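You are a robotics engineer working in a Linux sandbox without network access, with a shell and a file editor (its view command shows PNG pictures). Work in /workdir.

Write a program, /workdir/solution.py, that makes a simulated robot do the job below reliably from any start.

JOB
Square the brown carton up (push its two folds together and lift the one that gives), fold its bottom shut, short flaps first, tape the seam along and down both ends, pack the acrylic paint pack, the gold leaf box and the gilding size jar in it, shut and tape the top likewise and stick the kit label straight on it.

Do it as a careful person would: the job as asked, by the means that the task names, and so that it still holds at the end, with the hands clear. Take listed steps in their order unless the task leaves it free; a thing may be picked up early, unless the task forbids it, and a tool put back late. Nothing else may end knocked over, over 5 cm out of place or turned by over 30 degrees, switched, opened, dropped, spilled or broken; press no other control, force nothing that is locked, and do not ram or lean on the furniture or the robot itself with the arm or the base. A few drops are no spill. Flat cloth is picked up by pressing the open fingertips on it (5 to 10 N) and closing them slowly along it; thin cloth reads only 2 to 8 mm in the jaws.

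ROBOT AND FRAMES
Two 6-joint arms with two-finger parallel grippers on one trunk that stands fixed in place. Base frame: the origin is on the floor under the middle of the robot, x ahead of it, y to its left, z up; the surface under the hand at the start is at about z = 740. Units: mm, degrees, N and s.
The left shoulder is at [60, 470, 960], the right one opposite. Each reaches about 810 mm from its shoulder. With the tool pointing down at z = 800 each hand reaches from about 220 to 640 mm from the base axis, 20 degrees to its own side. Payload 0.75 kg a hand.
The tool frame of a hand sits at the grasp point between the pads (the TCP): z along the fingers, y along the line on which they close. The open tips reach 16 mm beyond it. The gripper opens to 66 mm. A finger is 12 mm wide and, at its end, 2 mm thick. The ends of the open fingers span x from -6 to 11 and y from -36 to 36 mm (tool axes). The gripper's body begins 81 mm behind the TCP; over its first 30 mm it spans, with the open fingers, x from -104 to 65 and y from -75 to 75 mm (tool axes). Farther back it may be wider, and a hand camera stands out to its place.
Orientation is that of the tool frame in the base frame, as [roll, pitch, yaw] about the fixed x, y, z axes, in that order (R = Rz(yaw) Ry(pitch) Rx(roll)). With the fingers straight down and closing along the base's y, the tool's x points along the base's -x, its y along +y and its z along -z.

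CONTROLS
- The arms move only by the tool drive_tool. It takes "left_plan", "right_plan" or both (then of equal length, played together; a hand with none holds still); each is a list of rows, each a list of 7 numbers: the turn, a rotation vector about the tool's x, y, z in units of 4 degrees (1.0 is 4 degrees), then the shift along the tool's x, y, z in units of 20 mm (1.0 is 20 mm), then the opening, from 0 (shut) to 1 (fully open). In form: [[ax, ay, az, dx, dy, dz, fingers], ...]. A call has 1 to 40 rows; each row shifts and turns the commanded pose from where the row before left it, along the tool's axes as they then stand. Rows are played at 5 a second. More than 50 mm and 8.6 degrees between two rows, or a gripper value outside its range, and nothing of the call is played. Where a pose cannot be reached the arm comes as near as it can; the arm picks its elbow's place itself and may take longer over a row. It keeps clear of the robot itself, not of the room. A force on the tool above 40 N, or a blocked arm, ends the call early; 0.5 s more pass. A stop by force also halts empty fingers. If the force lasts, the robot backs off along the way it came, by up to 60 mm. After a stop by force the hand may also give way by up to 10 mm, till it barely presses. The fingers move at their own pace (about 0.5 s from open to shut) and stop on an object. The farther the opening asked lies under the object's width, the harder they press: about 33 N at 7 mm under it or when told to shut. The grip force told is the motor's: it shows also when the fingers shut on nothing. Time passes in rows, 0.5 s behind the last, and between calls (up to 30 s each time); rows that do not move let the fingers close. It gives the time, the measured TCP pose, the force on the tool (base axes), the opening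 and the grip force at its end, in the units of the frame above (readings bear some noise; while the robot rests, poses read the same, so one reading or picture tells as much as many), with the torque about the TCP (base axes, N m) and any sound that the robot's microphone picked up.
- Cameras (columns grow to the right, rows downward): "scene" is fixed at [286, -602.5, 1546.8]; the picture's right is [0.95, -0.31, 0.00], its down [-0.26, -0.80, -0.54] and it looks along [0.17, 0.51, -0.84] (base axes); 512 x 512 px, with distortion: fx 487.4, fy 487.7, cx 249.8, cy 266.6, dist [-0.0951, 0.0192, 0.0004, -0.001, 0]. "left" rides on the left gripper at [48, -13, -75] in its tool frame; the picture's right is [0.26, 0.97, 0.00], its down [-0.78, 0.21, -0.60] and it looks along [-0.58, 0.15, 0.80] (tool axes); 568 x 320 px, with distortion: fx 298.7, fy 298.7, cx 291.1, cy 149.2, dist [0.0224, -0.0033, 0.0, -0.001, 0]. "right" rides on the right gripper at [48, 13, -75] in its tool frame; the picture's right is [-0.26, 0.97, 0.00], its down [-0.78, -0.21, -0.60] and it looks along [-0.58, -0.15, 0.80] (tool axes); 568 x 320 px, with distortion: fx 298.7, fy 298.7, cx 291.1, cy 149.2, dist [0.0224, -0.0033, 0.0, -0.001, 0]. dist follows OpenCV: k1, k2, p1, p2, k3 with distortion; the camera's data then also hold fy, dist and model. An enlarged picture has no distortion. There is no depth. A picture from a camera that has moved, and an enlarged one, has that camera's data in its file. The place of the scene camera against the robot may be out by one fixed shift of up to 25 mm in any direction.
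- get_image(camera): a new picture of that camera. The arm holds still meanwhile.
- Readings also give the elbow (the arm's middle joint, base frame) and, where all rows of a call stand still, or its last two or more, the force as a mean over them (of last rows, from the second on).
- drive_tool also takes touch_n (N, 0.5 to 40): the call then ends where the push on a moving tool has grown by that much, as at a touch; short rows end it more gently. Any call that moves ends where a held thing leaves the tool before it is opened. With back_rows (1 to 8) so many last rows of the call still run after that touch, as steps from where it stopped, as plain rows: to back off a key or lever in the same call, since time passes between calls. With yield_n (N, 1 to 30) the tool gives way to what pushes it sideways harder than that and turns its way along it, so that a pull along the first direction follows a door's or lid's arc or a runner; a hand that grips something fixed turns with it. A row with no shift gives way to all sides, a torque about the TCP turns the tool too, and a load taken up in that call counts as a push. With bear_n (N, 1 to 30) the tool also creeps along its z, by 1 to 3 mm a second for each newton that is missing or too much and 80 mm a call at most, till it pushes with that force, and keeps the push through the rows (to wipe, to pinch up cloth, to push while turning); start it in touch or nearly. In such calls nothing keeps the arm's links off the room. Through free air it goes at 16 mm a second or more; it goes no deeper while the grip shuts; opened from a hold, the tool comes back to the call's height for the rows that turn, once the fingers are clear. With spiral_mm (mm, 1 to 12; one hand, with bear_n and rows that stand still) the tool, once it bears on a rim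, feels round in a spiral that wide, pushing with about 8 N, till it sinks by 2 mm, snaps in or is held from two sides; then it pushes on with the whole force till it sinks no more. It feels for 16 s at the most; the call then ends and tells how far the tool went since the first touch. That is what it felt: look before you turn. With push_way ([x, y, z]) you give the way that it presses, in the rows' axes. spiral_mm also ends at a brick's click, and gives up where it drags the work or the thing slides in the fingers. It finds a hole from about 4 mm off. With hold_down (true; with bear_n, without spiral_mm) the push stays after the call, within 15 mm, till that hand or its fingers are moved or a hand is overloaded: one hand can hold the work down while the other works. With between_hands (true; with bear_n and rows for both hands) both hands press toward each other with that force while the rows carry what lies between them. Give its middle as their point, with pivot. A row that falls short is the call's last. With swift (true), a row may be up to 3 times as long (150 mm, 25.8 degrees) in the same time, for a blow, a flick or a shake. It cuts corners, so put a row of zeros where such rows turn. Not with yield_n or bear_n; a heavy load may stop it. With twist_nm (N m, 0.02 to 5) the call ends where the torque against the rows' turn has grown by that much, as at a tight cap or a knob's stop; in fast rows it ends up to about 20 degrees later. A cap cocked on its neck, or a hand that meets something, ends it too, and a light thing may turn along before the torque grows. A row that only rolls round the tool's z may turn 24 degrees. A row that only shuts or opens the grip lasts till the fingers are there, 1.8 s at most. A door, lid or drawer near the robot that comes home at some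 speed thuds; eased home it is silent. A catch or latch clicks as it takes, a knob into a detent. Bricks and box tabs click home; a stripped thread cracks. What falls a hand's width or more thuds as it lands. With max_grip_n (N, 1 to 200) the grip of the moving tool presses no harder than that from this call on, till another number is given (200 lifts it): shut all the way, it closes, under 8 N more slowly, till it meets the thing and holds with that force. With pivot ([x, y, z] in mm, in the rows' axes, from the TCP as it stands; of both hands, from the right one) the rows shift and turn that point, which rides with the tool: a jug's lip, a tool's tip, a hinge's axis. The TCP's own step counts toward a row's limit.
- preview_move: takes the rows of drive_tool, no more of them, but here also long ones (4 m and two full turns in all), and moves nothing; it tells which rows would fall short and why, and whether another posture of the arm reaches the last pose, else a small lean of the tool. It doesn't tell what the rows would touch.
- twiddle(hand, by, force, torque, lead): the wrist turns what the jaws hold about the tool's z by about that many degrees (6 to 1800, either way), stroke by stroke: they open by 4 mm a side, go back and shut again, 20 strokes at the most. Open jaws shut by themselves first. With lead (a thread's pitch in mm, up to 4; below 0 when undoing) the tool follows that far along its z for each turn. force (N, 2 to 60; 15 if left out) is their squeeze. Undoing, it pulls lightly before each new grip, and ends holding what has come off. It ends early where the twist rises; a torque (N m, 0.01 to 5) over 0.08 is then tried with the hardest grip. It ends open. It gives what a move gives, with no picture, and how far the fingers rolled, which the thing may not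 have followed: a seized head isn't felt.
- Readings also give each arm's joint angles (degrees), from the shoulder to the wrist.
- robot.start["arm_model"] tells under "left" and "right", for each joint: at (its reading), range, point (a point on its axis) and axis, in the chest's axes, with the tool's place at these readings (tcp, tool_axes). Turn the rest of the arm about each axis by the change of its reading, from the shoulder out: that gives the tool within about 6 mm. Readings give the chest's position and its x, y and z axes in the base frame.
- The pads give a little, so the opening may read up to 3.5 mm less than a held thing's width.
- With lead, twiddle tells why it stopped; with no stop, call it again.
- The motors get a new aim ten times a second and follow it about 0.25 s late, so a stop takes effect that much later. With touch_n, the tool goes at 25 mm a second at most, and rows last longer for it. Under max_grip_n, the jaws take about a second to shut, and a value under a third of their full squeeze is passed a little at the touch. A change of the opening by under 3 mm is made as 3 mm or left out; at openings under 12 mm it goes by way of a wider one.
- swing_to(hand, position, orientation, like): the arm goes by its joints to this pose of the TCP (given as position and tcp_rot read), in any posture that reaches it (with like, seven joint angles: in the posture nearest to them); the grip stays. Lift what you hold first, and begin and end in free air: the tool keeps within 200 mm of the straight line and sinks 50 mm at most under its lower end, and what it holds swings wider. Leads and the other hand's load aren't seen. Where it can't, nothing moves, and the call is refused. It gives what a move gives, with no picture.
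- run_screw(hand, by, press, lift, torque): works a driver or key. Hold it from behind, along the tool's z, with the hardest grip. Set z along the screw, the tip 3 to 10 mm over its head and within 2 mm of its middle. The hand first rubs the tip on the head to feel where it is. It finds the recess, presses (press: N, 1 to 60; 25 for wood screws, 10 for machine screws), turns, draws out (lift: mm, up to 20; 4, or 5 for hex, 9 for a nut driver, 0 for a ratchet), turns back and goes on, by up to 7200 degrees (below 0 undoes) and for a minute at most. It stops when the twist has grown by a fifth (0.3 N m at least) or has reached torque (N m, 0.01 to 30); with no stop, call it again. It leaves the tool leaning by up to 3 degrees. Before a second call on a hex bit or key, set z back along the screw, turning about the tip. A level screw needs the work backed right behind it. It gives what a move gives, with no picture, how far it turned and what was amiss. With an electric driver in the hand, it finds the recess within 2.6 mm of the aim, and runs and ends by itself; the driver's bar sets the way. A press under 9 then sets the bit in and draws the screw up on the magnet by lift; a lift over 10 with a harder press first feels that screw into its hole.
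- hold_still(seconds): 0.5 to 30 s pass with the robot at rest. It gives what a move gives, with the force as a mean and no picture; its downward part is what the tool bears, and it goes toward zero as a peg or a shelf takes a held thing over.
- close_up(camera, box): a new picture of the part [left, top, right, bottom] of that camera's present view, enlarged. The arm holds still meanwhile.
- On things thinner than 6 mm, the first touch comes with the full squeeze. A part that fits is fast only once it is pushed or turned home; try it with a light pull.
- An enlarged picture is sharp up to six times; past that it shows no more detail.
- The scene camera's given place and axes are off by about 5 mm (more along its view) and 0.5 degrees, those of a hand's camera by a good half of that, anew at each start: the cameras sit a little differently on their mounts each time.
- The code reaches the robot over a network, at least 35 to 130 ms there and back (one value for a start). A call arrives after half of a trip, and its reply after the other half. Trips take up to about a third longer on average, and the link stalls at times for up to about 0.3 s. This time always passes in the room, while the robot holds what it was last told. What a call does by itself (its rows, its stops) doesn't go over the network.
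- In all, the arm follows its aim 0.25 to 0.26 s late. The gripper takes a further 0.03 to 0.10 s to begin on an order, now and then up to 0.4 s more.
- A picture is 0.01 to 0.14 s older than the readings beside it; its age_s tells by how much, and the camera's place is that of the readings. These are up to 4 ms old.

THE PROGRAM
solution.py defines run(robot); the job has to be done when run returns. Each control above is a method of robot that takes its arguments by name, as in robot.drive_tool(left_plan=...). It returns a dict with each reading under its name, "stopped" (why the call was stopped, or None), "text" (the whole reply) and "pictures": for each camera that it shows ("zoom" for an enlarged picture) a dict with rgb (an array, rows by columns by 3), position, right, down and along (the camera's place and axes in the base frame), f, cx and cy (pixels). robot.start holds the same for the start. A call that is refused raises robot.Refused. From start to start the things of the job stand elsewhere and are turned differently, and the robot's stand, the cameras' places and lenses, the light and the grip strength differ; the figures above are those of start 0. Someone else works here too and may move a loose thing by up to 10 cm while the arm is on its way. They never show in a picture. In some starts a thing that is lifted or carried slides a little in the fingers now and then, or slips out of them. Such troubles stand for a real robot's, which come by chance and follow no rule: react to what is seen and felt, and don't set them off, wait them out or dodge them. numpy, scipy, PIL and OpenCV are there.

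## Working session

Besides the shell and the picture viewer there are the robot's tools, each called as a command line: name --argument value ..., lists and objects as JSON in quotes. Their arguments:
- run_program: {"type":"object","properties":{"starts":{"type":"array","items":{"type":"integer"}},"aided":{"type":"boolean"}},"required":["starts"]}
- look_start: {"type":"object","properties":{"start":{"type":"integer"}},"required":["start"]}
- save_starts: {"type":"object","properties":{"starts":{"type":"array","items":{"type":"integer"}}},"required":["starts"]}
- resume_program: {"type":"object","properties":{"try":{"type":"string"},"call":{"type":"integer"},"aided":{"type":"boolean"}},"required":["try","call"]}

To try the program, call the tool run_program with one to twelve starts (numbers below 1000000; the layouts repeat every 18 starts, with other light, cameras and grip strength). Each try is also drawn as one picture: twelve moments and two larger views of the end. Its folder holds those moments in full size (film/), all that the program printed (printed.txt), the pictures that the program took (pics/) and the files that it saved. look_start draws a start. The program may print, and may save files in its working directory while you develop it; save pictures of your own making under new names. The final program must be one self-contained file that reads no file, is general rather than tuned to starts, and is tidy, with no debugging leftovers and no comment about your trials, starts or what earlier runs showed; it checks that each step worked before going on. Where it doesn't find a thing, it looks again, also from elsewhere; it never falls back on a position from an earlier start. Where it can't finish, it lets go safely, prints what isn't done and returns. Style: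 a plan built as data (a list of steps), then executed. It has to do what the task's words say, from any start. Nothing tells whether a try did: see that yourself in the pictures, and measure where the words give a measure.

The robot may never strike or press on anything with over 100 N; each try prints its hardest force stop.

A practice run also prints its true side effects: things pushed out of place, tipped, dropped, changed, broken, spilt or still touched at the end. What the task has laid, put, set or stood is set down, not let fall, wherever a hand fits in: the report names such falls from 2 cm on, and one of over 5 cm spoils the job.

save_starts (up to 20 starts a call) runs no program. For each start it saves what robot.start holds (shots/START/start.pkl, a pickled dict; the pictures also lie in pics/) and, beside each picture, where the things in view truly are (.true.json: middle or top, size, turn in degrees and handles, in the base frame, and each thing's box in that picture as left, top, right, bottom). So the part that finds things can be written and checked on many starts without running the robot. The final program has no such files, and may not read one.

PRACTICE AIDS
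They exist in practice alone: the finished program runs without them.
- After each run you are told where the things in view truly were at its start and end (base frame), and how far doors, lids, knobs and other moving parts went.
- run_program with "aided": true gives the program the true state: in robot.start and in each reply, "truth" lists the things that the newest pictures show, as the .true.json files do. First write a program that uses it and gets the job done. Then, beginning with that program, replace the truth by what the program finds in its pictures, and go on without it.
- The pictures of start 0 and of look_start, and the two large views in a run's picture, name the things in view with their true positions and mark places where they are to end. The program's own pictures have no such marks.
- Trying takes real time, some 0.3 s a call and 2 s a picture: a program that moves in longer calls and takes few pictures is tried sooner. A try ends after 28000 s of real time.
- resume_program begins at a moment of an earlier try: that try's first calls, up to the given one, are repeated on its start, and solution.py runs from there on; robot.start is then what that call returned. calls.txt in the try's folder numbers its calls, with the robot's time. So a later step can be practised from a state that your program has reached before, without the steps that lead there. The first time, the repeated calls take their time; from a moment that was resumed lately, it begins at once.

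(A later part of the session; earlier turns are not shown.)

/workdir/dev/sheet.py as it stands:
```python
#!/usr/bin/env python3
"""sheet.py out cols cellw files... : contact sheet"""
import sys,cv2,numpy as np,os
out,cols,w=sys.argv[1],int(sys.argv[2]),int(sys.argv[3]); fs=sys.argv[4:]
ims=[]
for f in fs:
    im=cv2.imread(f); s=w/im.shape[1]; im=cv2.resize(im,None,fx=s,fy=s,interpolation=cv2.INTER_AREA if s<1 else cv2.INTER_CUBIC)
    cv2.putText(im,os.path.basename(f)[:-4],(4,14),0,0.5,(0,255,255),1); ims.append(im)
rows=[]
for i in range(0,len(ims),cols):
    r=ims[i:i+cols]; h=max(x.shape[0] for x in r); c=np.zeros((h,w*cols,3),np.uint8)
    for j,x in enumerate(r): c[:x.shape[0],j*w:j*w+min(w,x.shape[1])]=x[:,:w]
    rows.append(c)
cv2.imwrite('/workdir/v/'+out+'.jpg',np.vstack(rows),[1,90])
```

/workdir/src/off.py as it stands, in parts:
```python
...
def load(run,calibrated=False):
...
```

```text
truly, parts that move: brown carton back bottom flap turns from 90 (shut) to 0 (open) degrees: 0 at the start, 0 to 0 on the way, 0 at the end; brown carton back wall turns from 90 (shut) to 0 (open) degrees: 178 at the start, 48 to 178 on the way, 91.4 at the end; brown carton front bottom flap turns from 90 (shut) to 0 (open) degrees: 0 at the start, 0 to 0.1 on the way, 0.1 at the end; brown carton right bottom flap turns from 90 (shut) to 0 (open) degrees: -0 at the start, -0 to -0 on the way, -0 at the end; brown carton left bottom flap turns from 90 (shut) to 0 (open) degrees: 0 at the start, 0 to 0 on the way, 0 at the end; brown carton right wall turns from 90 (shut) to 0 (open) degrees: 2 at the start, 2 to 132 on the way, 88.6 at the end; brown carton left wall turns from 90 (shut) to 0 (open) degrees: 2 at the start, 2 to 132 on the way, 88.6 at the end;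 brown carton back top flap turns from 90 (shut) to 0 (open) degrees: 0 at the start, 0 to 2.1 on the way, 1.4 at the end

start 3012: the program ran to its end; ended at 705 s after 332 calls; force stops 0; side effects: none; picture: runs/119_start3012/film.png
truly, at the start (base frame, mm): brown carton middle [460.0, -75.0, 742.0], turned -90.0 degrees; acrylic paint pack middle [429.0, 318.0, 754.0], turned 0.0 degrees; brown carton inside top [415.0, -75.0, 818.0], turned -90.0 degrees; gold leaf box middle [557.0, 266.0, 756.0], turned -24.0 degrees; gilding size jar middle [459.0, 165.0, 760.0], turned -56.0 degrees; kit label middle [555.0, 140.0, 815.0], turned -90.0 degrees; brown carton front bottom flap middle [371.0, -75.0, 742.0], turned to 0.0 degrees (shut 90.0, open 0.0); brown carton left bottom flap middle [375.0, -45.0, 748.0], turned to 0.0 degrees (shut 90.0, open 0.0); brown carton back bottom flap middle [371.0, -225.0, 751.0], turned to 0.0 degrees (shut 90.0, open 0.0); brown carton right bottom flap middle [375.0, -255.0, 744.0], turned to -0.0 degrees (shut 90.0, open 0.0); brown carton left wall middle [460.0, -45.0, 748.0], turned to 2.0 degrees (shut 90.0, open 0.0); label feeder middle [581.0, 140.0, 777.0], turned -90.0 degrees; brown carton back wall middle [460.0, -225.0, 751.0], turned to 178.0 degrees (shut 90.0, open 0.0); brown carton right wall middle [460.0, -255.0, 744.0], turned to 2.0 degrees (shut 90.0, open 0.0); brown carton left top flap middle [545.0, -45.0, 748.0], turned to 0.0 degrees (shut 90.0, open 0.0); brown carton front top flap middle [549.0, -75.0, 742.0], turned to 0.0 degrees (shut 90.0, open 0.0)
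truly, at the end (base frame, mm): brown carton middle [260.0, -135.0, 866.0], turned -51.0 degrees; acrylic paint pack middle [429.0, 318.0, 754.0], turned 0.0 degrees; gold leaf box middle [557.0, 266.0, 756.0], turned -24.0 degrees; gilding size jar middle [459.0, 165.0, 760.0], turned -56.0 degrees; kit label middle [555.0, 140.0, 815.0], turned -90.0 degrees; brown carton back bottom flap middle [383.0, -42.0, 955.0], turned to 0.0 degrees (shut 90.0, open 0.0); brown carton left bottom flap middle [254.0, -6.0, 951.0], turned to 0.0 degrees (shut 90.0, open 0.0); brown carton back wall middle [383.0, -42.0, 866.0], turned to 92.2 degrees (shut 90.0, open 0.0); brown carton left wall middle [254.0, -6.0, 866.0], turned to 87.8 degrees (shut 90.0, open 0.0); label feeder middle [581.0, 140.0, 777.0], turned -90.0 degrees; brown carton back top flap middle [383.0, -42.0, 778.0], turned to -1.3 degrees (shut 90.0, open 0.0); brown carton front bottom flap middle [260.0, -135.0, 955.0], turned to 0.5 degrees (shut 90.0, open 0.0); brown carton right bottom flap middle [389.0, -172.0, 951.0], turned to -0.0 degrees (shut 90.0, open 0.0); brown carton right wall middle [389.0, -172.0, 866.0], turned to 87.8 degrees (shut 90.0, open 0.0); brown carton right top flap middle [388.0, -171.0, 782.0], turned to 1.3 degrees (shut 90.0, open 0.0); brown carton front top flap middle [261.0, -134.0, 778.0], turned to 1.4 degrees (shut 90.0, open 0.0)
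truly, parts that move: brown carton front bottom flap turns from 90 (shut) to 0 (open) degrees: 0 at the start, 0 to 0.5 on the way, 0.5 at the end; brown carton left bottom flap turns from 90 (shut) to 0 (open) degrees: 0 at the start, 0 to 0 on the way, 0 at the end; brown carton back bottom flap turns from 90 (shut) to 0 (open) degrees: 0 at the start, 0 to 0 on the way, 0 at the end; brown carton right bottom flap turns from 90 (shut) to 0 (open) degrees: -0 at the start, -0 to -0 on the way, -0 at the end; brown carton left wall turns from 90 (shut) to 0 (open) degrees: 2 at the start, 2 to 132.5 on the way, 87.8 at the end; brown carton back wall turns from 90 (shut) to 0 (open) degrees: 178 at the start, 47.5 to 178 on the way, 92.2 at the end; brown carton right wall turns from 90 (shut) to 0 (open) degrees: 2 at the start, 2 to 132.5 on the way, 87.8 at the end; brown carton left top flap turns from 90 (shut) to 0 (open) degrees: 0 at the start, 0 to 0 on the way, 0 at the end
Setback at 'have the tape gun in its place': no room or reach to take the tape gun
Setback at 'have the tape gun in its place': no room or reach to take the tape gun
Setback at 'have the tape gun in its place': no room or reach to take the tape gun
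Setback at 'have the tape gun in its place': no room or reach to take the tape gun
Setback at 'have the tape gun in its place': no room or reach to take the tape gun
Setback at 'have the tape gun in its place': no room or reach to take the tape gun

start 3015: the program ran to its end; ended at 570 s after 269 calls; force stops 0; side effects: kit gun is still touched; picture: runs/119_start3015/film.png
truly, at the start (base frame, mm): brown carton middle [480.0, -207.0, 742.0], turned -94.0 degrees; acrylic paint pack middle [413.0, 233.0, 754.0], turned 4.0 degrees; brown carton inside top [435.0, -204.0, 818.0], turned -94.0 degrees; gold leaf box middle [355.0, -13.0, 756.0], turned -67.0 degrees; gilding size jar middle [448.0, 4.0, 760.0], turned 25.0 degrees; kit label middle [587.0, 25.0, 815.0], turned -59.0 degrees; brown carton back bottom flap middle [380.0, -350.0, 751.0], turned to 0.0 degrees (shut 90.0, open 0.0); brown carton back wall middle [468.0, -356.0, 751.0], turned to 178.0 degrees (shut 90.0, open 0.0); brown carton right bottom flap middle [381.0, -380.0, 744.0], turned to -0.0 degrees (shut 90.0, open 0.0); brown carton right wall middle [466.0, -387.0, 744.0], turned to 2.0 degrees (shut 90.0, open 0.0); brown carton front bottom flap middle [391.0, -200.0, 742.0], turned to 0.0 degrees (shut 90.0, open 0.0); brown carton left bottom flap middle [397.0, -170.0, 748.0], turned to 0.0 degrees (shut 90.0, open 0.0); brown carton left wall middle [482.0, -177.0, 748.0], turned to 2.0 degrees (shut 90.0, open 0.0); brown carton back top flap middle [557.0, -363.0, 751.0], turned to 0.0 degrees (shut 90.0, open 0.0); brown carton right top flap middle [551.0, -393.0, 744.0], turned to -0.0 degrees (shut 90.0, open 0.0); brown carton front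 top flap middle [568.0, -214.0, 742.0], turned to 0.0 degrees (shut 90.0, open 0.0)
truly, at the end (base frame, mm): brown carton middle [324.0, -184.0, 866.0], turned -53.0 degrees; acrylic paint pack middle [413.0, 233.0, 754.0], turned 4.0 degrees; brown carton inside top [385.0, -138.0, 911.0], turned -53.0 degrees; gold leaf box middle [544.0, 308.0, 756.0], turned 1.0 degrees; gilding size jar middle [319.0, 307.0, 761.0], turned 84.0 degrees; kit label middle [587.0, 25.0, 815.0], turned -59.0 degrees; red tape gun middle [233.0, -581.0, 1618.0], turned -34.0 degrees; brown carton left bottom flap middle [322.0, -53.0, 951.0], turned to 0.4 degrees (shut 90.0, open 0.0); brown carton back bottom flap middle [448.0, -93.0, 955.0], turned to 0.0 degrees (shut 90.0, open 0.0); brown carton front bottom flap middle [324.0, -184.0, 955.0], turned to 0.0 degrees (shut 90.0, open 0.0); brown carton left wall middle [322.0, -53.0, 866.0], turned to 89.4 degrees (shut 90.0, open 0.0); brown carton back wall middle [448.0, -93.0, 866.0], turned to 90.6 degrees (shut 90.0, open 0.0); brown carton right bottom flap middle [450.0, -224.0, 951.0], turned to -0.0 degrees (shut 90.0, open 0.0); brown carton left top flap middle [322.0, -53.0, 782.0], turned to 0.0 degrees (shut 90.0, open 0.0); brown carton right wall middle [450.0, -224.0, 866.0], turned to 89.4 degrees (shut 90.0, open 0.0); brown carton back top flap middle [448.0, -93.0, 778.0], turned to -0.1 degrees (shut 90.0, open 0.0)
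truly, parts that move: brown carton back bottom flap turns from 90 (shut) to 0 (open) degrees: 0 at the start, 0 to 0 on the way, 0 at the end; brown carton back wall turns from 90 (shut) to 0 (open) degrees: 178 at the start, 47.9 to 178 on the way, 90.6 at the end; brown carton right bottom flap turns from 90 (shut) to 0 (open) degrees: -0 at the start, -0 to -0 on the way, -0 at the end; brown carton right wall turns from 90 (shut) to 0 (open) degrees: 2 at the start, 2 to 132.1 on the way, 89.4 at the end; brown carton front bottom flap turns from 90 (shut) to 0 (open) degrees: 0 at the start, -0.1 to 0 on the way, 0 at the end; brown carton left bottom flap turns from 90 (shut) to 0 (open) degrees: 0 at the start, 0 to 0.4 on the way, 0.4 at the end; brown carton left wall turns from 90 (shut) to 0 (open) degrees: 2 at the start, 2 to 132.1 on the way, 89.4 at the end; brown carton back top flap turns from 90 (shut) to 0 (open) degrees: 0 at the start, -0.1 to 0 on the way, -0.1 at the end

start 3017: the program ran to its end; ended at 1285 s after 625 calls; force stops 0; side effects: kit carton front bottom is still touched; picture: runs/119_start3017/film.png
truly, at the start (base frame, mm): brown carton middle [522.0, -210.0, 742.0], turned -88.0 degrees; acrylic paint pack middle [376.0, 101.0, 754.0], turned -70.0 degrees; brown carton inside top [478.0, -211.0, 818.0], turned -88.0 degrees; gold leaf box middle [324.0, -68.0, 756.0], turned 129.0 degrees; gilding size jar middle [542.0, 107.0, 760.0], turned 46.0 degrees; kit label middle [544.0, -11.0, 815.0], turned -89.0 degrees; brown carton left bottom flap middle [436.0, -182.0, 748.0], turned to 0.0 degrees (shut 90.0, open 0.0); brown carton front bottom flap middle [433.0, -213.0, 742.0],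 turned to 0.0 degrees (shut 90.0, open 0.0); brown carton back bottom flap middle [438.0, -363.0, 751.0], turned to 0.0 degrees (shut 90.0, open 0.0); brown carton left wall middle [521.0, -180.0, 748.0], turned to 2.0 degrees (shut 90.0, open 0.0); brown carton back wall middle [527.0, -360.0, 751.0], turned to 178.0 degrees (shut 90.0, open 0.0); brown carton left top flap middle [606.0, -177.0, 748.0], turned to 0.0 degrees (shut 90.0, open 0.0); brown carton front top flap middle [611.0, -207.0, 742.0], turned to 0.0 degrees (shut 90.0, open 0.0); brown carton back top flap middle [616.0, -357.0, 751.0], turned to 0.0 degrees (shut 90.0, open 0.0); label feeder middle [570.0, -11.0, 777.0], turned -89.0 degrees
truly, at the end (base frame, mm): brown carton middle [351.0, -33.0, 874.0], turned -93.0 degrees; acrylic paint pack middle [398.0, 119.0, 754.0], turned -45.0 degrees; brown carton inside top [430.0, -37.0, 915.0], turned -93.0 degrees; gold leaf box middle [294.0, 260.0, 756.0], turned -179.0 degrees; gilding size jar middle [542.0, 107.0, 760.0], turned 46.0 degrees; kit label middle [559.0, -22.0, 816.0], turned -93.0 degrees; brown carton left bottom flap middle [435.0, 51.0, 954.0], turned to 11.1 degrees (shut 90.0, open 0.0); brown carton front bottom flap middle [356.0, -33.0, 962.0], turned to 0.9 degrees (shut 90.0, open 0.0); brown carton left wall middle [432.0, 58.0, 870.0], turned to 81.0 degrees (shut 90.0, open 0.0); red tape gun middle [630.0, -398.0, 769.0], turned 100.0 degrees; brown carton left top flap middle [428.0, 58.0, 785.0], turned to 1.3 degrees (shut 90.0, open 0.0); leaflet middle [782.0, -376.0, 873.0], turned -90.0 degrees; brown carton front top flap middle [347.0, -32.0, 785.0], turned to -0.5 degrees (shut 90.0, open 0.0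); brown carton back bottom flap middle [506.0, -64.0, 955.0], turned to -1.2 degrees (shut 90.0, open 0.0); brown carton back wall middle [501.0, -64.0, 866.0], turned to 99.0 degrees (shut 90.0, open 0.0); brown carton right bottom flap middle [424.0, -156.0, 955.0], turned to -0.6 degrees (shut 90.0, open 0.0)
truly, parts that move: brown carton left bottom flap turns from 90 (shut) to 0 (open) degrees: 0 at the start, 0 to 13.2 on the way, 11.1 at the end; brown carton front bottom flap turns from 90 (shut) to 0 (open) degrees: 0 at the start, -0.3 to 1.6 on the way, 0.9 at the end; brown carton back bottom flap turns from 90 (shut) to 0 (open) degrees: 0 at the start, -1.4 to 0.5 on the way, -1.2 at the end; brown carton left wall turns from 90 (shut) to 0 (open) degrees: 2 at the start, 2 to 133.1 on the way, 81 at the end; brown carton back wall turns from 90 (shut) to 0 (open) degrees: 178 at the start, 46.9 to 178 on the way, 99 at the end; brown carton left top flap turns from 90 (shut) to 0 (open) degrees: 0 at the start, 0 to 1.8 on the way, 1.3 at the end; brown carton front top flap turns from 90 (shut) to 0 (open) degrees: 0 at the start, -1.3 to 0.6 on the way, -0.5 at the end; brown carton back top flap turns from 90 (shut) to 0 (open) degrees: 0 at the start, -0.8 to 3.2 on the way, 1.9 at the end
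Setback at 'have the tape gun in its place': cannot find the tape gun
Setback at 'have the tape gun in its place': the jaws have missed the tape gun
Setback at 'have the tape gun in its place': no room or reach to take the tape gun
Setback at 'have the tape gun in its place': no room or reach to take the tape gun
Setback at 'have the tape gun in its place': no room or reach to take the tape gun
Setback at 'have the tape gun in its place': no room or reach to take the tape gun

start 3018: the program ran to its end; ended at 875 s after 461 calls; force stops 0; side effects: none; picture: runs/119_start3018/film.png
truly, at the start (base frame, mm): brown carton middle [460.0, -175.0, 742.0], turned -90.0 degrees; acrylic paint pack middle [579.0, 152.0, 754.0], turned -165.0 degrees; brown carton inside top [415.0, -175.0, 818.0], turned -90.0 degrees; gold leaf box middle [447.0, 45.0, 756.0], turned -19.0 degrees; gilding size jar middle [299.0, 116.0, 760.0], turned -87.0 degrees; kit label middle [555.0, 40.0, 815.0], turned -90.0 degrees; brown carton front bottom flap middle [371.0, -175.0, 742.0], turned to 0.0 degrees (shut 90.0, open 0.0); brown carton left bottom flap middle [375.0, -145.0, 748.0], turned to 0.0 degrees (shut 90.0, open 0.0); brown carton back bottom flap middle [371.0, -325.0, 751.0], turned to 0.0 degrees (shut 90.0, open 0.0); brown carton left wall middle [460.0, -145.0, 748.0], turned to 2.0 degrees (shut 90.0, open 0.0); brown carton right bottom flap middle [375.0, -355.0, 744.0], turned to -0.0 degrees (shut 90.0, open 0.0); brown carton back wall middle [460.0, -325.0, 751.0], turned to 178.0 degrees (shut 90.0, open 0.0); brown carton right wall middle [460.0, -355.0, 744.0], turned to 2.0 degrees (shut 90.0, open 0.0); brown carton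 left top flap middle [545.0, -145.0, 748.0], turned to 0.0 degrees (shut 90.0, open 0.0); brown carton front top flap middle [549.0, -175.0, 742.0], turned to 0.0 degrees (shut 90.0, open 0.0); brown carton back top flap middle [549.0, -325.0, 751.0], turned to 0.0 degrees (shut 90.0, open 0.0)
truly, at the end (base frame, mm): brown carton middle [281.0, -134.0, 866.0], turned -50.0 degrees; acrylic paint pack middle [579.0, 152.0, 754.0], turned -165.0 degrees; gold leaf box middle [328.0, 309.0, 756.0], turned -90.0 degrees; gilding size jar middle [299.0, 116.0, 760.0], turned -87.0 degrees; kit label middle [555.0, 40.0, 815.0], turned -90.0 degrees; brown carton back bottom flap middle [403.0, -41.0, 955.0], turned to 0.0 degrees (shut 90.0, open 0.0); brown carton back wall middle [403.0, -41.0, 866.0], turned to 92.6 degrees (shut 90.0, open 0.0); label feeder middle [581.0, 40.0, 777.0], turned -90.0 degrees; brown carton left bottom flap middle [274.0, -5.0, 951.0], turned to 0.4 degrees (shut 90.0, open 0.0); red tape gun middle [483.0, -567.0, 769.0], turned 9.0 degrees; brown carton back top flap middle [403.0, -41.0, 778.0], turned to 0.2 degrees (shut 90.0, open 0.0); brown carton left wall middle [274.0, -5.0, 866.0], turned to 87.4 degrees (shut 90.0, open 0.0); brown carton left top flap middle [274.0, -5.0, 782.0], turned to 0.0 degrees (shut 90.0, open 0.0); brown carton right bottom flap middle [410.0, -170.0, 951.0], turned to 0.0 degrees (shut 90.0, open 0.0); brown carton right wall middle [410.0, -170.0, 866.0], turned to 87.4 degrees (shut 90.0, open 0.0); brown carton right top flap middle [409.0, -169.0, 782.0], turned to 1.4 degrees (shut 90.0, open 0.0)
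truly, parts that move: brown carton front bottom flap turns from 90 (shut) to 0 (open) degrees: 0 at the start, -0.1 to 0 on the way, 0 at the end; brown carton left bottom flap turns from 90 (shut) to 0 (open) degrees: 0 at the start, 0 to 0.5 on the way, 0.4 at the end; brown carton back bottom flap turns from 90 (shut) to 0 (open) degrees: 0 at the start, 0 to 0 on the way, 0 at the end; brown carton left wall turns from 90 (shut) to 0 (open) degrees: 2 at the start, 2 to 132.4 on the way, 87.4 at the end; brown carton right bottom flap turns from 90 (shut) to 0 (open) degrees: -0 at the start, -0 to -0 on the way, 0 at the end; brown carton back wall turns from 90 (shut) to 0 (open) degrees: 178 at the start, 47.6 to 178 on the way, 92.6 at the end; brown carton right wall turns from 90 (shut) to 0 (open) degrees: 2 at the start, 2 to 132.4 on the way, 87.4 at the end; brown carton left top flap turns from 90 (shut) to 0 (open) degrees: 0 at the start, 0 to 0 on the way, 0 at the end
Setback at 'have the tape gun in its place': a move was stopped: stopped in row 36 (right hand): the held thing left the tool; the commanded pose is now the measured one

start 3020: the program ran to its end; ended at 690 s after 318 calls; force stops 0; side effects: none; picture: runs/119_start3020/film.png
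truly, at the start (base frame, mm): brown carton middle [390.0, -251.0, 742.0], turned -95.0 degrees; acrylic paint pack middle [460.0, -21.0, 754.0], turned 67.0 degrees; brown carton inside top [345.0, -247.0, 818.0], turned -95.0 degrees; gold leaf box middle [324.0, 27.0, 756.0], turned 105.0 degrees; gilding size jar middle [377.0, 176.0, 760.0], turned -17.0 degrees; kit label middle [579.0, -43.0, 815.0], turned -94.0 degrees; brown carton back wall middle [378.0, -400.0, 751.0], turned to 178.0 degrees (shut 90.0, open 0.0); brown carton left wall middle [392.0, -221.0, 748.0], turned to 2.0 degrees (shut 90.0, open 0.0); brown carton back top flap middle [467.0, -407.0, 751.0], turned to 0.0 degrees (shut 90.0, open 0.0); brown carton front top flap middle [478.0, -258.0, 742.0], turned to 0.0 degrees (shut 90.0, open 0.0); brown carton left top flap middle [477.0, -227.0, 748.0], turned to 0.0 degrees (shut 90.0, open 0.0); brown carton back bottom flap middle [289.0, -393.0, 751.0], turned to 0.0 degrees (shut 90.0, open 0.0); brown carton front bottom flap middle [301.0, -244.0, 742.0], turned to 0.0 degrees (shut 90.0, open 0.0); brown carton left bottom flap middle [308.0, -214.0, 748.0], turned to 0.0 degrees (shut 90.0, open 0.0); red tape gun middle [523.0, -616.0, 769.0], turned -1.0 degrees; label feeder middle [605.0, -45.0, 777.0], turned -94.0 degrees
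truly, at the end (base frame, mm): brown carton middle [269.0, -142.0, 866.0], turned -52.0 degrees; acrylic paint pack middle [480.0, 263.0, 754.0], turned -90.0 degrees; brown carton inside top [330.0, -95.0, 911.0], turned -52.0 degrees; gold leaf box middle [354.0, 266.0, 756.0], turned -179.0 degrees; gilding size jar middle [377.0, 176.0, 760.0], turned -17.0 degrees; kit label middle [581.0, -43.0, 824.0], turned -94.0 degrees; brown carton back bottom flap middle [396.0, -56.0, 955.0], turned to 0.0 degrees (shut 90.0, open 0.0); brown carton back wall middle [396.0, -56.0, 866.0], turned to 94.0 degrees (shut 90.0, open 0.0); red tape gun middle [454.0, -490.0, 767.0], turned 127.0 degrees; brown carton left bottom flap middle [267.0, -15.0, 951.0], turned to 0.4 degrees (shut 90.0, open 0.0); brown carton left wall middle [267.0, -15.0, 866.0], turned to 86.0 degrees (shut 90.0, open 0.0); label feeder middle [605.0, -45.0, 777.0], turned -94.0 degrees; brown carton back top flap middle [396.0, -56.0, 778.0], turned to 0.0 degrees (shut 90.0, open 0.0); brown carton left top flap middle [267.0, -15.0, 782.0], turned to -0.0 degrees (shut 90.0, open 0.0); brown carton right bottom flap middle [399.0, -183.0, 951.0], turned to -0.0 degrees (shut 90.0, open 0.0); brown carton right wall middle [399.0, -183.0, 866.0], turned to 86.0 degrees (shut 90.0, open 0.0)
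truly, parts that move: brown carton back wall turns from 90 (shut) to 0 (open) degrees: 178 at the start, 50.8 to 178 on the way, 94 at the end; brown carton left wall turns from 90 (shut) to 0 (open) degrees: 2 at the start, 2 to 129.2 on the way, 86 at the end; brown carton back top flap turns from 90 (shut) to 0 (open) degrees: 0 at the start, 0 to 0 on the way, 0 at the end; brown carton front top flap turns from 90 (shut) to 0 (open) degrees: 0 at the start, 0 to 2.1 on the way, 1.3 at the end; brown carton left top flap turns from 90 (shut) to 0 (open) degrees: 0 at the start, 0 to 0 on the way, -0 at the end; brown carton back bottom flap turns from 90 (shut) to 0 (open) degrees: 0 at the start, 0 to 0 on the way, 0 at the end; brown carton front bottom flap turns from 90 (shut) to 0 (open) degrees: 0 at the start, -0.1 to 0 on the way, 0 at the end; brown carton left bottom flap turns from 90 (shut) to 0 (open) degrees: 0 at the start, 0 to 0.5 on the way, 0.4 at the end

start 3023: the program ran to its end; ended at 1490 s after 621 calls; force stops 0; side effects: none; picture: runs/119_start3023/film.png
truly, at the start (base frame, mm): acrylic paint pack middle [490.0, 272.0, 754.0], turned -168.0 degrees; brown carton inside top [302.0, -123.0, 818.0], turned -66.0 degrees; gold leaf box middle [292.0, 84.0, 756.0], turned -106.0 degrees; gilding size jar middle [425.0, 126.0, 760.0], turned -41.0 degrees; kit label middle [535.0, 144.0, 815.0], turned -100.0 degrees; brown carton left wall middle [331.0, -77.0, 748.0], turned to 2.0 degrees (shut 90.0, open 0.0); brown carton left bottom flap middle [253.0, -112.0, 748.0], turned to 0.0 degrees (shut 90.0, open 0.0); brown carton left top flap middle [408.0, -42.0, 748.0], turned to 0.0 degrees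 (shut 90.0, open 0.0); brown carton front bottom flap middle [262.0, -141.0, 742.0], turned to 0.0 degrees (shut 90.0, open 0.0); brown carton front top flap middle [424.0, -68.0, 742.0], turned to 0.0 degrees (shut 90.0, open 0.0); brown carton back wall middle [405.0, -241.0, 751.0], turned to 178.0 degrees (shut 90.0, open 0.0); brown carton back bottom flap middle [324.0, -278.0, 751.0], turned to 0.0 degrees (shut 90.0, open 0.0); brown carton back top flap middle [486.0, -204.0, 751.0], turned to 0.0 degrees (shut 90.0, open 0.0); label feeder middle [560.0, 140.0, 777.0], turned -100.0 degrees
truly, at the end (base frame, mm): brown carton middle [303.0, -163.0, 866.0], turned -53.0 degrees; acrylic paint pack middle [490.0, 272.0, 754.0], turned -168.0 degrees; brown carton inside top [365.0, -117.0, 911.0], turned -53.0 degrees; gold leaf box middle [297.0, 407.0, 756.0], turned 0.0 degrees; gilding size jar middle [397.0, 408.0, 761.0], turned -42.0 degrees; kit label middle [535.0, 144.0, 815.0], turned -100.0 degrees; label feeder middle [560.0, 140.0, 777.0], turned -100.0 degrees; red tape gun middle [404.0, -614.0, 786.0], turned -16.0 degrees; brown carton back bottom flap middle [430.0, -75.0, 955.0], turned to 0.0 degrees (shut 90.0, open 0.0); brown carton left bottom flap middle [303.0, -34.0, 951.0], turned to 1.0 degrees (shut 90.0, open 0.0); brown carton back wall middle [430.0, -75.0, 866.0], turned to 92.0 degrees (shut 90.0, open 0.0); brown carton left wall middle [303.0, -33.0, 866.0], turned to 88.0 degrees (shut 90.0, open 0.0); brown carton back top flap middle [430.0, -75.0, 778.0], turned to -0.0 degrees (shut 90.0, open 0.0); brown carton left top flap middle [303.0, -33.0, 782.0], turned to 0.0 degrees (shut 90.0, open 0.0); brown carton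 right bottom flap middle [430.0, -205.0, 951.0], turned to 0.0 degrees (shut 90.0, open 0.0); brown carton front bottom flap middle [304.0, -163.0, 955.0], turned to 0.1 degrees (shut 90.0, open 0.0)
truly, parts that move: brown carton left wall turns from 90 (shut) to 0 (open) degrees: 2 at the start, 2 to 133.1 on the way, 88 at the end; brown carton left bottom flap turns from 90 (shut) to 0 (open) degrees: 0 at the start, 0 to 1 on the way, 1 at the end; brown carton left top flap turns from 90 (shut) to 0 (open) degrees: 0 at the start, 0 to 0 on the way, 0 at the end; brown carton front bottom flap turns from 90 (shut) to 0 (open) degrees: 0 at the start, 0 to 0.1 on the way, 0.1 at the end; brown carton front top flap turns from 90 (shut) to 0 (open) degrees: 0 at the start, 0 to 0.8 on the way, 0.8 at the end; brown carton back wall turns from 90 (shut) to 0 (open) degrees: 178 at the start, 46.9 to 178 on the way, 92 at the end; brown carton back bottom flap turns from 90 (shut) to 0 (open) degrees: 0 at the start, 0 to 0 on the way, 0 at the end; brown carton back top flap turns from 90 (shut) to 0 (open) degrees: 0 at the start, 0 to 0.2 on the way, -0 at the end
Setback at 'have the tape gun in its place': cannot find the tape gun
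Setback at 'have the tape gun in its place': cannot find the tape gun
Setback at 'have the tape gun in its place': cannot find the tape gun
Setback at 'have the tape gun in its place': cannot find the tape gun
Setback at 'have the tape gun in its place': cannot find the tape gun
Setback at 'have the tape gun in its place': cannot find the tape gun
```

```bash
cd /workdir; for s in 3006 3007 3008 3009 3010 3011 3012 3015 3017 3018 3020 3023; do echo "#### $s"; sed -n '/== 7 drop 0/,$p' runs/119_start$s/log.txt | grep -E "^(== 7|LANDED|BACK|!!|end|Trace|enough|[A-Z][a-z]*Error)" | sed -E "s/\{'name': 'red tape gun', //; s/'size': \[[^]]*\], //; s/, 'foot_top.*\}//" | uniq -c | cut -c1-170; done
```

```text
#### 3006
      1 == 7 drop 0 (call 236)
      1 !! let_go cannot find the tape gun
      1 LANDED 'centre': [461.0, -416.0, 767.0], 'yaw': 121.0, 'tilt': 176 False
      1 end 303 {'left': 10.1, 'right': 23.7} real 1466
#### 3007
      1 == 7 drop 0 (call 230)
      1 LANDED 'centre': [575.0, -420.0, 789.0], 'yaw': 126.0, 'tilt': 90 True
      1 BACK 0 [3. 0. 0.] 0.0 0
      1 == 7 drop 1 (call 325)
      1 LANDED 'centre': [553.0, -341.0, 789.0], 'yaw': 152.0, 'tilt': 90 True
      1 BACK 0 [ 0. -2.  0.] -1.0 0
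      1 == 7 drop 2 (call 425)
      1 LANDED 'centre': [540.0, -333.0, 769.0], 'yaw': 142.0, 'tilt': 0 False
      1 BACK 0 [7. 2. 0.] 1.0 0
      1 end 485 {'left': 25.1, 'right': 31.4} real 1656
#### 3008
      1 == 7 drop 0 (call 223)
      1 LANDED 'centre': [533.0, -443.0, 789.0], 'yaw': 103.0, 'tilt': 90 True
      1 BACK 0 [1. 2. 0.] 0.0 0
      1 == 7 drop 1 (call 320)
      1 !! let_go cannot find the tape gun
      1 LANDED 'centre': [456.0, -480.0, 767.0], 'yaw': 152.0, 'tilt': 176 False
      1 end 381 {'left': 12.7, 'right': 25.7} real 1430
#### 3009
      1 == 7 drop 0 (call 223)
      1 LANDED 'centre': [432.0, -470.0, 769.0], 'yaw': -11.0, 'tilt': 0 False
      6 !! Setback at 'have the tape gun in its place': no room or reach to take the tape gun
      1 BACK 1 [196.  95.   0.] 106.0 0
      1 end 307 {'left': 12.9, 'right': 33.2} real 1302
#### 3010
      1 == 7 drop 0 (call 229)
      1 LANDED 'centre': [518.0, -386.0, 789.0], 'yaw': 122.0, 'tilt': 90 True
      1 BACK 0 [0. 1. 0.] 0.0 0
      1 == 7 drop 1 (call 321)
      1 !! let_go cannot find the tape gun
      1 LANDED 'centre': [421.0, -402.0, 767.0], 'yaw': 121.0, 'tilt': 176 False
      1 end 385 {'left': 21.5, 'right': 33.5} real 1652
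#### 3011
      1 == 7 drop 0 (call 184)
      1 !! let_go cannot find the tape gun
      1 LANDED 'centre': [601.0, -626.0, 767.0], 'yaw': -180.0, 'tilt': 176 False
      1 end 247 {'left': 26.4, 'right': 33.3} real 1300
#### 3012
      1 == 7 drop 0 (call 178)
      1 LANDED 'centre': [587.0, -429.0, 789.0], 'yaw': 129.0, 'tilt': 90 True
      1 BACK 0 [-5. -1.  0.] 5.0 0
      1 == 7 drop 1 (call 277)
      1 LANDED 'centre': [574.0, -202.0, 769.0], 'yaw': 136.0, 'tilt': 0 False
      6 !! Setback at 'have the tape gun in its place': no room or reach to take the tape gun
      1 BACK 1 [100. 264.   0.] 126.0 0
      1 end 332 {'left': 26.5, 'right': 33.6} real 1256
#### 3015
      1 == 7 drop 0 (call 243)
      1 !! drop the right arm does not follow its way
      1 end 269 {'left': 16.0, 'right': 26.3} real 1335
#### 3017
      1 == 7 drop 0 (call 221)
      1 LANDED 'centre': [530.0, -398.0, 789.0], 'yaw': 126.0, 'tilt': 90 True
      1 BACK 0 [6. 0. 0.] 0.0 0
      1 == 7 drop 1 (call 318)
      1 LANDED 'centre': [535.0, -339.0, 789.0], 'yaw': 142.0, 'tilt': 90 True
      1 BACK 0 [6. 1. 0.] 0.0 0
      1 == 7 drop 2 (call 411)
      1 !! let_go cannot find the tape gun
      1 LANDED 'centre': [630.0, -398.0, 769.0], 'yaw': 100.0, 'tilt': 0 False
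      1 !! Setback at 'have the tape gun in its place': cannot find the tape gun
      1 !! Setback at 'have the tape gun in its place': the jaws have missed the tape gun
      4 !! Setback at 'have the tape gun in its place': no room or reach to take the tape gun
      1 BACK 1 [202. 250.   0.] 105.0 0
      1 end 625 {'left': 10.4, 'right': 33.7} real 2528
#### 3018
      1 == 7 drop 0 (call 202)
      1 LANDED 'centre': [616.0, -343.0, 769.0], 'yaw': 124.0, 'tilt': 0 False
      1 BACK 0 [7. 0. 0.] -1.0 0
      1 == 7 drop 1 (call 262)
      1 LANDED 'centre': [555.0, -257.0, 769.0], 'yaw': 167.0, 'tilt': 0 False
      1 !! Setback at 'have the tape gun in its place': a move was stopped: stopped in row 36 (right hand): the held thing left the tool; the commanded pose is now the me
      1 BACK 0 [8. 0. 0.] -1.0 0
      1 == 7 drop 2 (call 358)
      1 LANDED 'centre': [561.0, -538.0, 789.0], 'yaw': 140.0, 'tilt': 90 True
      1 BACK 0 [ 9. -1.  0.] -1.0 0
      1 end 461 {'left': 26.4, 'right': 33.8} real 1743
#### 3020
      1 == 7 drop 0 (call 260)
      1 !! let_go cannot find the tape gun
      1 LANDED 'centre': [453.0, -490.0, 767.0], 'yaw': 127.0, 'tilt': 175 False
      1 end 318 {'left': 19.3, 'right': 27.4} real 1449
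#### 3023
      1 == 7 drop 0 (call 216)
      1 LANDED 'centre': [456.0, -490.0, 769.0], 'yaw': 7.0, 'tilt': 0 True
      6 !! Setback at 'have the tape gun in its place': cannot find the tape gun
      1 !! drop cannot find the tape gun
      1 end 621 {'left': 26.3, 'right': 33.5} real 2722
```

```bash
cd /workdir; sed -n '/== 7 drop 0/,$p' runs/119_start3015/log.txt | cut -c1-260; echo; sed -n '/== 7 drop 0/,$p' runs/119_start3023/log.txt | cut -c1-200 | head -40; echo;  sed -n '/== 7 drop 2/,$p' runs/119_start3017/log.txt | cut -c1-260 | head -50
```

```text
== 7 drop 0 (call 243)
     244 confirm False [162/215 d0.7 n1 p2] tape gun [ 482.9 -593.1] -10 err [0.2 1.9] 1.0
     246 find None [217/274 d0.6 n6 p2] tape gun [ 481.8 -593.7] -10 err [-0.9  1.3] 0.4
     252 confirm True [155/208 d0.7 n1 p2] tape gun [ 482.7 -592.9] -10 err [-0.1  2.1] 1.0
     259 confirm True [122/169 d0.7 n1 p2] tape gun [ 483.2 -593. ] -9 err [0.5 1.9] 1.0
   262 in       r [ 450 -604  756] e[-0.5  1.3 -2.8] r0.3 F[-4  1  4] w37.8
   263 shut     r [ 450 -607  756] e[-0.2 -1.2 -3. ] r0.4 F[-4  1  3] w21.9
       true [[490.0, -588.0, 769.0], -7.0, 0]
   265 lift     r [ 449 -604  855] e[-1.3  1.9 -4.1] r0.5 F[ 0  0 -9] w21.6
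      STUCK 267 right [-12. -39.  67. -30.  26.   7.] [ 14.  -3. 104.  30.  41. -37.] [-28   6 138 109  17  53] [-43 -46  56  15  27 -36] [ 14  -3 104  30  41 -37]
      STUCK 268 right [-10. -38.  67. -33.  27.   8.] [ 14.  -3. 104.  30.  41. -37.] [-12 -39  67 -30  26   7] [ 14  -3 104  30  41 -37]
      STUCK 269 right [-10. -38.  67. -33.  27.   8.] [ 14.  -3. 104.  30.  41. -37.] [-10 -38  67 -33  27   8] [ 14  -3 104  30  41 -37]
!! drop the right arm does not follow its way
end 269 {'left': 16.0, 'right': 26.3} real 1335

== 7 drop 0 (call 216)
     217 confirm True [162/206 d0.7 n1 p2] tape gun [ 454.7 -493.1] -5 err [-0.1 -1.3] -0.3
     224 confirm True [132/172 d0.7 n1 p2] tape gun [ 454.9 -493.1] -5 err [ 0.1 -1.3] -0.4
   227 in       r [ 423 -508  759] e[ 0.1  0.1 -0.5] r0.3 F[-3  1  6] w36.1
   228 shut     r [ 424 -510  758] e[ 0.8 -1.7 -1. ] r0.5 F[-4  1  2] w21.7
       true [[456.0, -490.0, 769.0], 7.0, 0]
   230 lift     r [ 422 -509  857] e[-1.2 -0.9 -2.2] r0.4 F[-1 -2 -9] w21.7
      heard: thud
       gun None
       true
DROPPED {'name': 'red tape gun', 'centre': [456.0, -490.0, 769.0], 'size': [307.0, 125.0, 58.0], 'yaw': 7.0, 'tilt': 0, 'foot_top_z': [740.0, 799.0], 'handles': [[365.0, -519.0, 769.0]]}
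   236 away     r [ 473 -312 1102] e[-1.1  0.8 -0.7] r0.2 F[ 0  0 -5] w11.7
   237 away     l [319 -16 979] e[-2.8  0.8 -5. ] r0.9 F[ 1  2 -6] w60.6
     237 find None [127/190 d2.0 n7 p3] tape gun [ 598.9 -373.2] 144
LANDED {'name': 'red tape gun', 'centre': [456.0, -490.0, 769.0], 'size': [307.0, 125.0, 58.0], 'yaw': 7.0, 'tilt': 0, 'foot_top_z': [740.0, 799.0], 'handles': [[365.0, -519.0, 769.0]]} True
     246 find None [134/163 d1.1 n8 p2] tape gun [ 600.2 -368.8] 144 err [-26.7  24.1] -0.3
     253 confirm False [83/142 d1.4 n1 p3] tape gun [ 600.2 -368.8] 144 err [-26.7  24.1] -0.3
     256 find None [144/172 d0.9 n8 p2] tape gun [ 597.7 -367.7] 144 err [-29.1  25.2] -0.1
     263 confirm False [78/140 d1.4 n1 p3] tape gun [ 597.7 -367.7] 144 err [-29.1  25.2] -0.1
     266 find None [143/171 d0.9 n8 p2] tape gun [ 597.5 -367.4] 144 err [-29.3  25.6] -0.0
     273 confirm False [76/138 d1.4 n1 p3] tape gun [ 597.5 -367.4] 144 err [-29.3  25.6] -0.0
     276 find None [144/172 d0.9 n8 p2] tape gun [ 597.7 -367.1] 144 err [-29.1  25.8] -0.1
     283 confirm False [76/139 d1.4 n1 p3] tape gun [ 597.7 -367.1] 144 err [-29.1  25.8] -0.1
     286 find None [143/171 d0.9 n8 p2] tape gun [ 598.  -367.5] 144 err [-28.9  25.4] -0.0
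     293 confirm True [76/137 d1.5 n1 p3] tape gun [ 598.  -367.5] 144 err [-28.9  25.4] -0.0
     300 confirm True [62/115 d1.6 n1 p3] tape gun [ 598.  -367.5] 144 err [-28.9  25.4] -0.0
   304 in       r [ 622 -382  803] e[0.3 1.  0.9] r0.6 F[1 0 2] w66.0
   305 shut     r [ 622 -382  802] e[ 0.5  1.  -0.3] r0.6 F[9 1 6] w53.7
       true [[632.0, -392.0, 789.0], 145.0, 90]
   307 lift     r [ 620 -382  873] e[-1.9  0.4 -9.3] r1.1 F[  1   2 -10] w53.7
   312 down     r [ 458 -463  800] e[1.1 0.6 0.6] r0.3 F[-7  3 -1] w53.7
       gun true slant 183 roller [-425 25 -185]
       true [[448.0, -456.0, 792.0], -7.0, 40]
       in hand [12.2  0.  12.8]
   314 open     r [ 467 -512  844] e[3.8 1.7 3.2] r1.3 F[-3  1 -5] w64.1
       true [[445.0, -505.0, 788.0], -6.0, 18]
   316 leave    r [ 465 -513  931] e[ 2.5 -0.3  0.6] r0.8 F[ 1  0 -4] w64.0
     316 find raised [44/93 d3.2 n6 p2] tape gun [ 449.  -469.1] -14 err [ 48.4 143.7] 1.6
!! Setback at 'have the tape gun in its place': cannot find the tape gun
       true [[404.0, -614.0, 786.0], -16.0, 90]

== 7 drop 2 (call 411)
     412 confirm True [70/85 d1.7 n1 p2] tape gun [ 432.6 -652.9] -6 err [-0.8 -1. ] 0.1
     417 confirm True [49/62 d2.7 n1 p2] tape gun [ 432.6 -652.9] -6 err [-0.8 -1. ] 0.1
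   420 in       r [ 400 -665  758] e[-0.6  3.1 -1.5] r0.6 F[-3  2  4] w35.8
   421 shut     r [ 401 -665  757] e[ 0.3  2.9 -1.9] r0.7 F[-4  2  1] w21.8
       true [[435.0, -645.0, 769.0], -6.0, 0]
   423 lift     r [ 399 -666  855] e[-1.9  1.6 -4. ] r0.5 F[-2  0 -9] w21.8
      heard: thud
       gun true slant 11 roller [-220 -118 -75]
       true [[630.0, -398.0, 769.0], 100.0, 0]
       in hand [ 120.4 -166.9  278.8]
DROPPED {'name': 'red tape gun', 'centre': [630.0, -398.0, 769.0], 'size': [307.0, 125.0, 58.0], 'yaw': 100.0, 'tilt': 0, 'foot_top_z': [740.0, 798.0], 'handles': [[664.0, -487.0, 769.0]]}
   429 away     r [ 420 -370 1109] e[-2.4  1.7 -0.1] r0.4 F[-1  2 -6] w12.1
   430 away     l [ 325  115 1104] e[ 2.7  3.6 -0.7] r0.5 F[-6  8 -6] w64.3
     430 find raised [32/56 d2.1 n6 p2] tape gun [ 488.2 -331.2] -6 err [-144.6   74.4] 74.8
!! let_go cannot find the tape gun
LANDED {'name': 'red tape gun', 'centre': [630.0, -398.0, 769.0], 'size': [307.0, 125.0, 58.0], 'yaw': 100.0, 'tilt': 0, 'foot_top_z': [740.0, 798.0], 'handles': [[664.0, -487.0, 769.0]]} False
     470 find raised [31/58 d2.2 n6 p2] tape gun [ 488.2 -331.2] -6 err [-144.6   74.4] 74.8
!! Setback at 'have the tape gun in its place': cannot find the tape gun
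       true [[630.0, -398.0, 769.0], 100.0, 0]
   514 away     r [ 453 -498  980] e[-2.7 -1.5 -0.8] r0.4 F[-1  0 -5] w65.7
   515 away     l [ 424   -8 1051] e[ 0.6 -0.  -1.5] r0.1 F[ 3 -4 -3] w64.3
     515 find None [52/71 d1.6 n14 p5] tape gun [ 636.6 -360.5] 115 err [ 3.8 45.1] 15.8
     530 find None [36/48 d1.6 n9 p2] tape gun [ 633.  -358.3] 130 err [ 0.2 47.3] 30.6
     536 confirm False [10/41 d2.6 n1 p2] tape gun [ 633.  -358.3] 130 err [ 0.2 47.3] 30.6
     538 find None [136/157 d0.5 n10 p5] tape gun [ 633.  -404.3] 99 err [0.2 1.2] -0.1
     553 confirm True [93/141 d0.7 n1 p2] tape gun [ 633.3 -405.3] 100 err [0.5 0.3] 0.5
     560 confirm True [85/125 d0.8 n1 p2] tape gun [ 633.2 -405.7] 100 err [ 0.4 -0.1] 0.6
   563 in       r [ 640 -433  808] e[1.  0.2 6. ] r0.3 F[0 0 3] w65.7
   564 shut     r [ 639 -433  804] e[-0.3 -0.   1.7] r0.3 F[2 0 2] w0.0
       true [[630.0, -398.0, 769.0], 100.0, 0]
!! Setback at 'have the tape gun in its place': the jaws have missed the tape gun
       true [[630.0, -398.0, 769.0], 100.0, 0]
   567 away     r [ 634 -413  868] e[-1.8  0.  -0.6] r0.2 F[-1 -1 -5] w12.1
   568 away     l [316 118 958] e[ 0.2 -1.1  8.6] r1.2 F[-7 10 -3] w64.3
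     568 find None [91/132 d0.8 n12 p2] tape gun [ 633.1 -405. ] 100 err [0.3 0.6] 0.4
     573 find None [94/132 d0.8 n12 p2] tape gun [ 632.7 -405. ] 100 err [-0.   0.6] 0.4
!! Setback at 'have the tape gun in its place': no room or reach to take the tape gun
       true [[630.0, -398.0, 769.0], 100.0, 0]
   580 away     r [ 593 -460  934] e[-1.3  0.2  5.3] r0.4 F[-5 -1 -3] w66.1
   581 away     l [317 118 959] e[ 0.9 -1.4  9.8] r1.3 F[-3  3 -1] w64.1
     581 find None [94/135 d0.8 n12 p2] tape gun [ 633.3 -404.8] 100 err [0.5 0.8] 0.5
     586 find None [95/134 d0.8 n12 p2] tape gun [ 632.7 -405. ] 100 err [-0.1  0.6] 0.4
!! Setback at 'have the tape gun in its place': no room or reach to take the tape gun
       true [[630.0, -398.0, 769.0], 100.0, 0]
   593 away     r [ 592 -460  927] e[-1.2  0.5 -1.3] r0.2 F[16  1  1] w66.1
   594 away     l [317 118 959] e[ 1.  -1.6  9.9] r1.3 F[-2  2  1] w64.1
     594 find None [90/123 d0.8 n12 p2] tape gun [ 633.2 -405. ] 100 err [0.4 0.6] 0.4
     599 find None [92/130 d0.8 n12 p2] tape gun [ 632.6 -405. ] 100 err [-0.2  0.5] 0.5
!! Setback at 'have the tape gun in its place': no room or reach to take the tape gun
```

```bash
cd /workdir; for s in 3007 3008 3010 3012 3017 3018; do grep -A9 -E "down +r.*w5[3-5]" runs/119_start$s/log.txt | grep -E "true \[|find" | sed -E 's/ +/ /g' | cut -c1-75 | tr '\n' '|' | sed 's/| true \[\[\([0-9., -]*\)\], \([0-9.-]*\), 40/\n&/g'; echo; done; tail -8 runs/119_start3015/calls.txt; grep -E "gauge" runs/119_start3015/log.txt | cut -c1-100; python -c "
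import pickle;print(pickle.load(open('runs/119_start3015/start.pkl','rb'))['pictures']['scene']['position'])"; python dev/sheet.py a 3 520 runs/119_start3015/film/1[01]*.png runs/119_start3023/snap_03*.jpg
```

```text
 true [[498.0, -468.0, 792.0], -10.0, 39]| true [[498.0, -490.0, 769.0], -13.0, 0]| 291 find None [233/294 d0.5 n6 p2] tape gun [ 498.4 -482.9] -13 err [1.2 2
| true [[495.0, -474.0, 794.0], -10.0, 40]| true [[492.0, -497.0, 769.0], -8.0, 0]| 383 find None [237/290 d0.5 n2 p2] tape gun [ 492.7 -490.7] -8 err [1.4 1.| 391 find None [205/267 d0.7 n6 p2] tape gun [ 492.7 -491.3] -8 err [1.5 1.|
 true [[446.0, -406.0, 793.0], 11.0, 40]| true [[451.0, -424.0, 769.0], 8.0, 0]| 285 find None [108/147 d0.7 n11 p2] tape gun [ 453.5 -426.5] 8 err [-1.9 -|
 true [[463.0, -483.0, 792.0], -7.0, 39]| true [[463.0, -501.0, 769.0], -8.0, 0]| 283 find None [254/327 d0.5 n6 p2] tape gun [ 472.3 -497.8] -8 err [0.7 0.|
 true [[461.0, -431.0, 792.0], -1.0, 39]| true [[462.0, -436.0, 769.0], -6.0, 0]| 243 find None [239/298 d0.5 n6 p2] tape gun [ 463.4 -431.8] -6 err [-1.3 0|
 true [[430.0, -615.0, 794.0], -23.0, 40]| true [[425.0, -628.0, 769.0], -27.0, 0]| 283 find None [119/142 d0.7 n2 p2] tape gun [ 425.4 -633.4] -28 err [ 0.8 
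| true [[437.0, -617.0, 794.0], -22.0, 40]| true [[437.0, -628.0, 769.0], -26.0, 0]| 373 find None [112/142 d0.8 n6 p2] tape gun [ 438. -633.8] -28 err [ 1.3 -|
 true [[476.0, -535.0, 797.0], -7.0, 40]| true [[482.0, -564.0, 769.0], -5.0, 0]| 421 find None [99/126 d0.8 n6 p2] tape gun [ 488.3 -558.9] -4 err [0.3 0.8| 426 find None [289/330 d0.4 n2 p2] tape gun [ 488.9 -560.4] -5 err [ 0.9 -|
262 552.9 s drive_tool
263 555.3 s drive_tool
264 555.4 s get_image
265 557.5 s drive_tool
266 566.1 s drive_tool
267 568.2 s drive_tool
268 569.1 s drive_tool
269 570.1 s drive_tool
    edges 265.0 390.0 gauge [-2.8 -5.2  0. ] -0.5 offs [-0.7 -0.2  0.3  3.4 -1.  -1.3] [-0.2 -0.1  0
[ 309.6 -775.4 1491. ]
```

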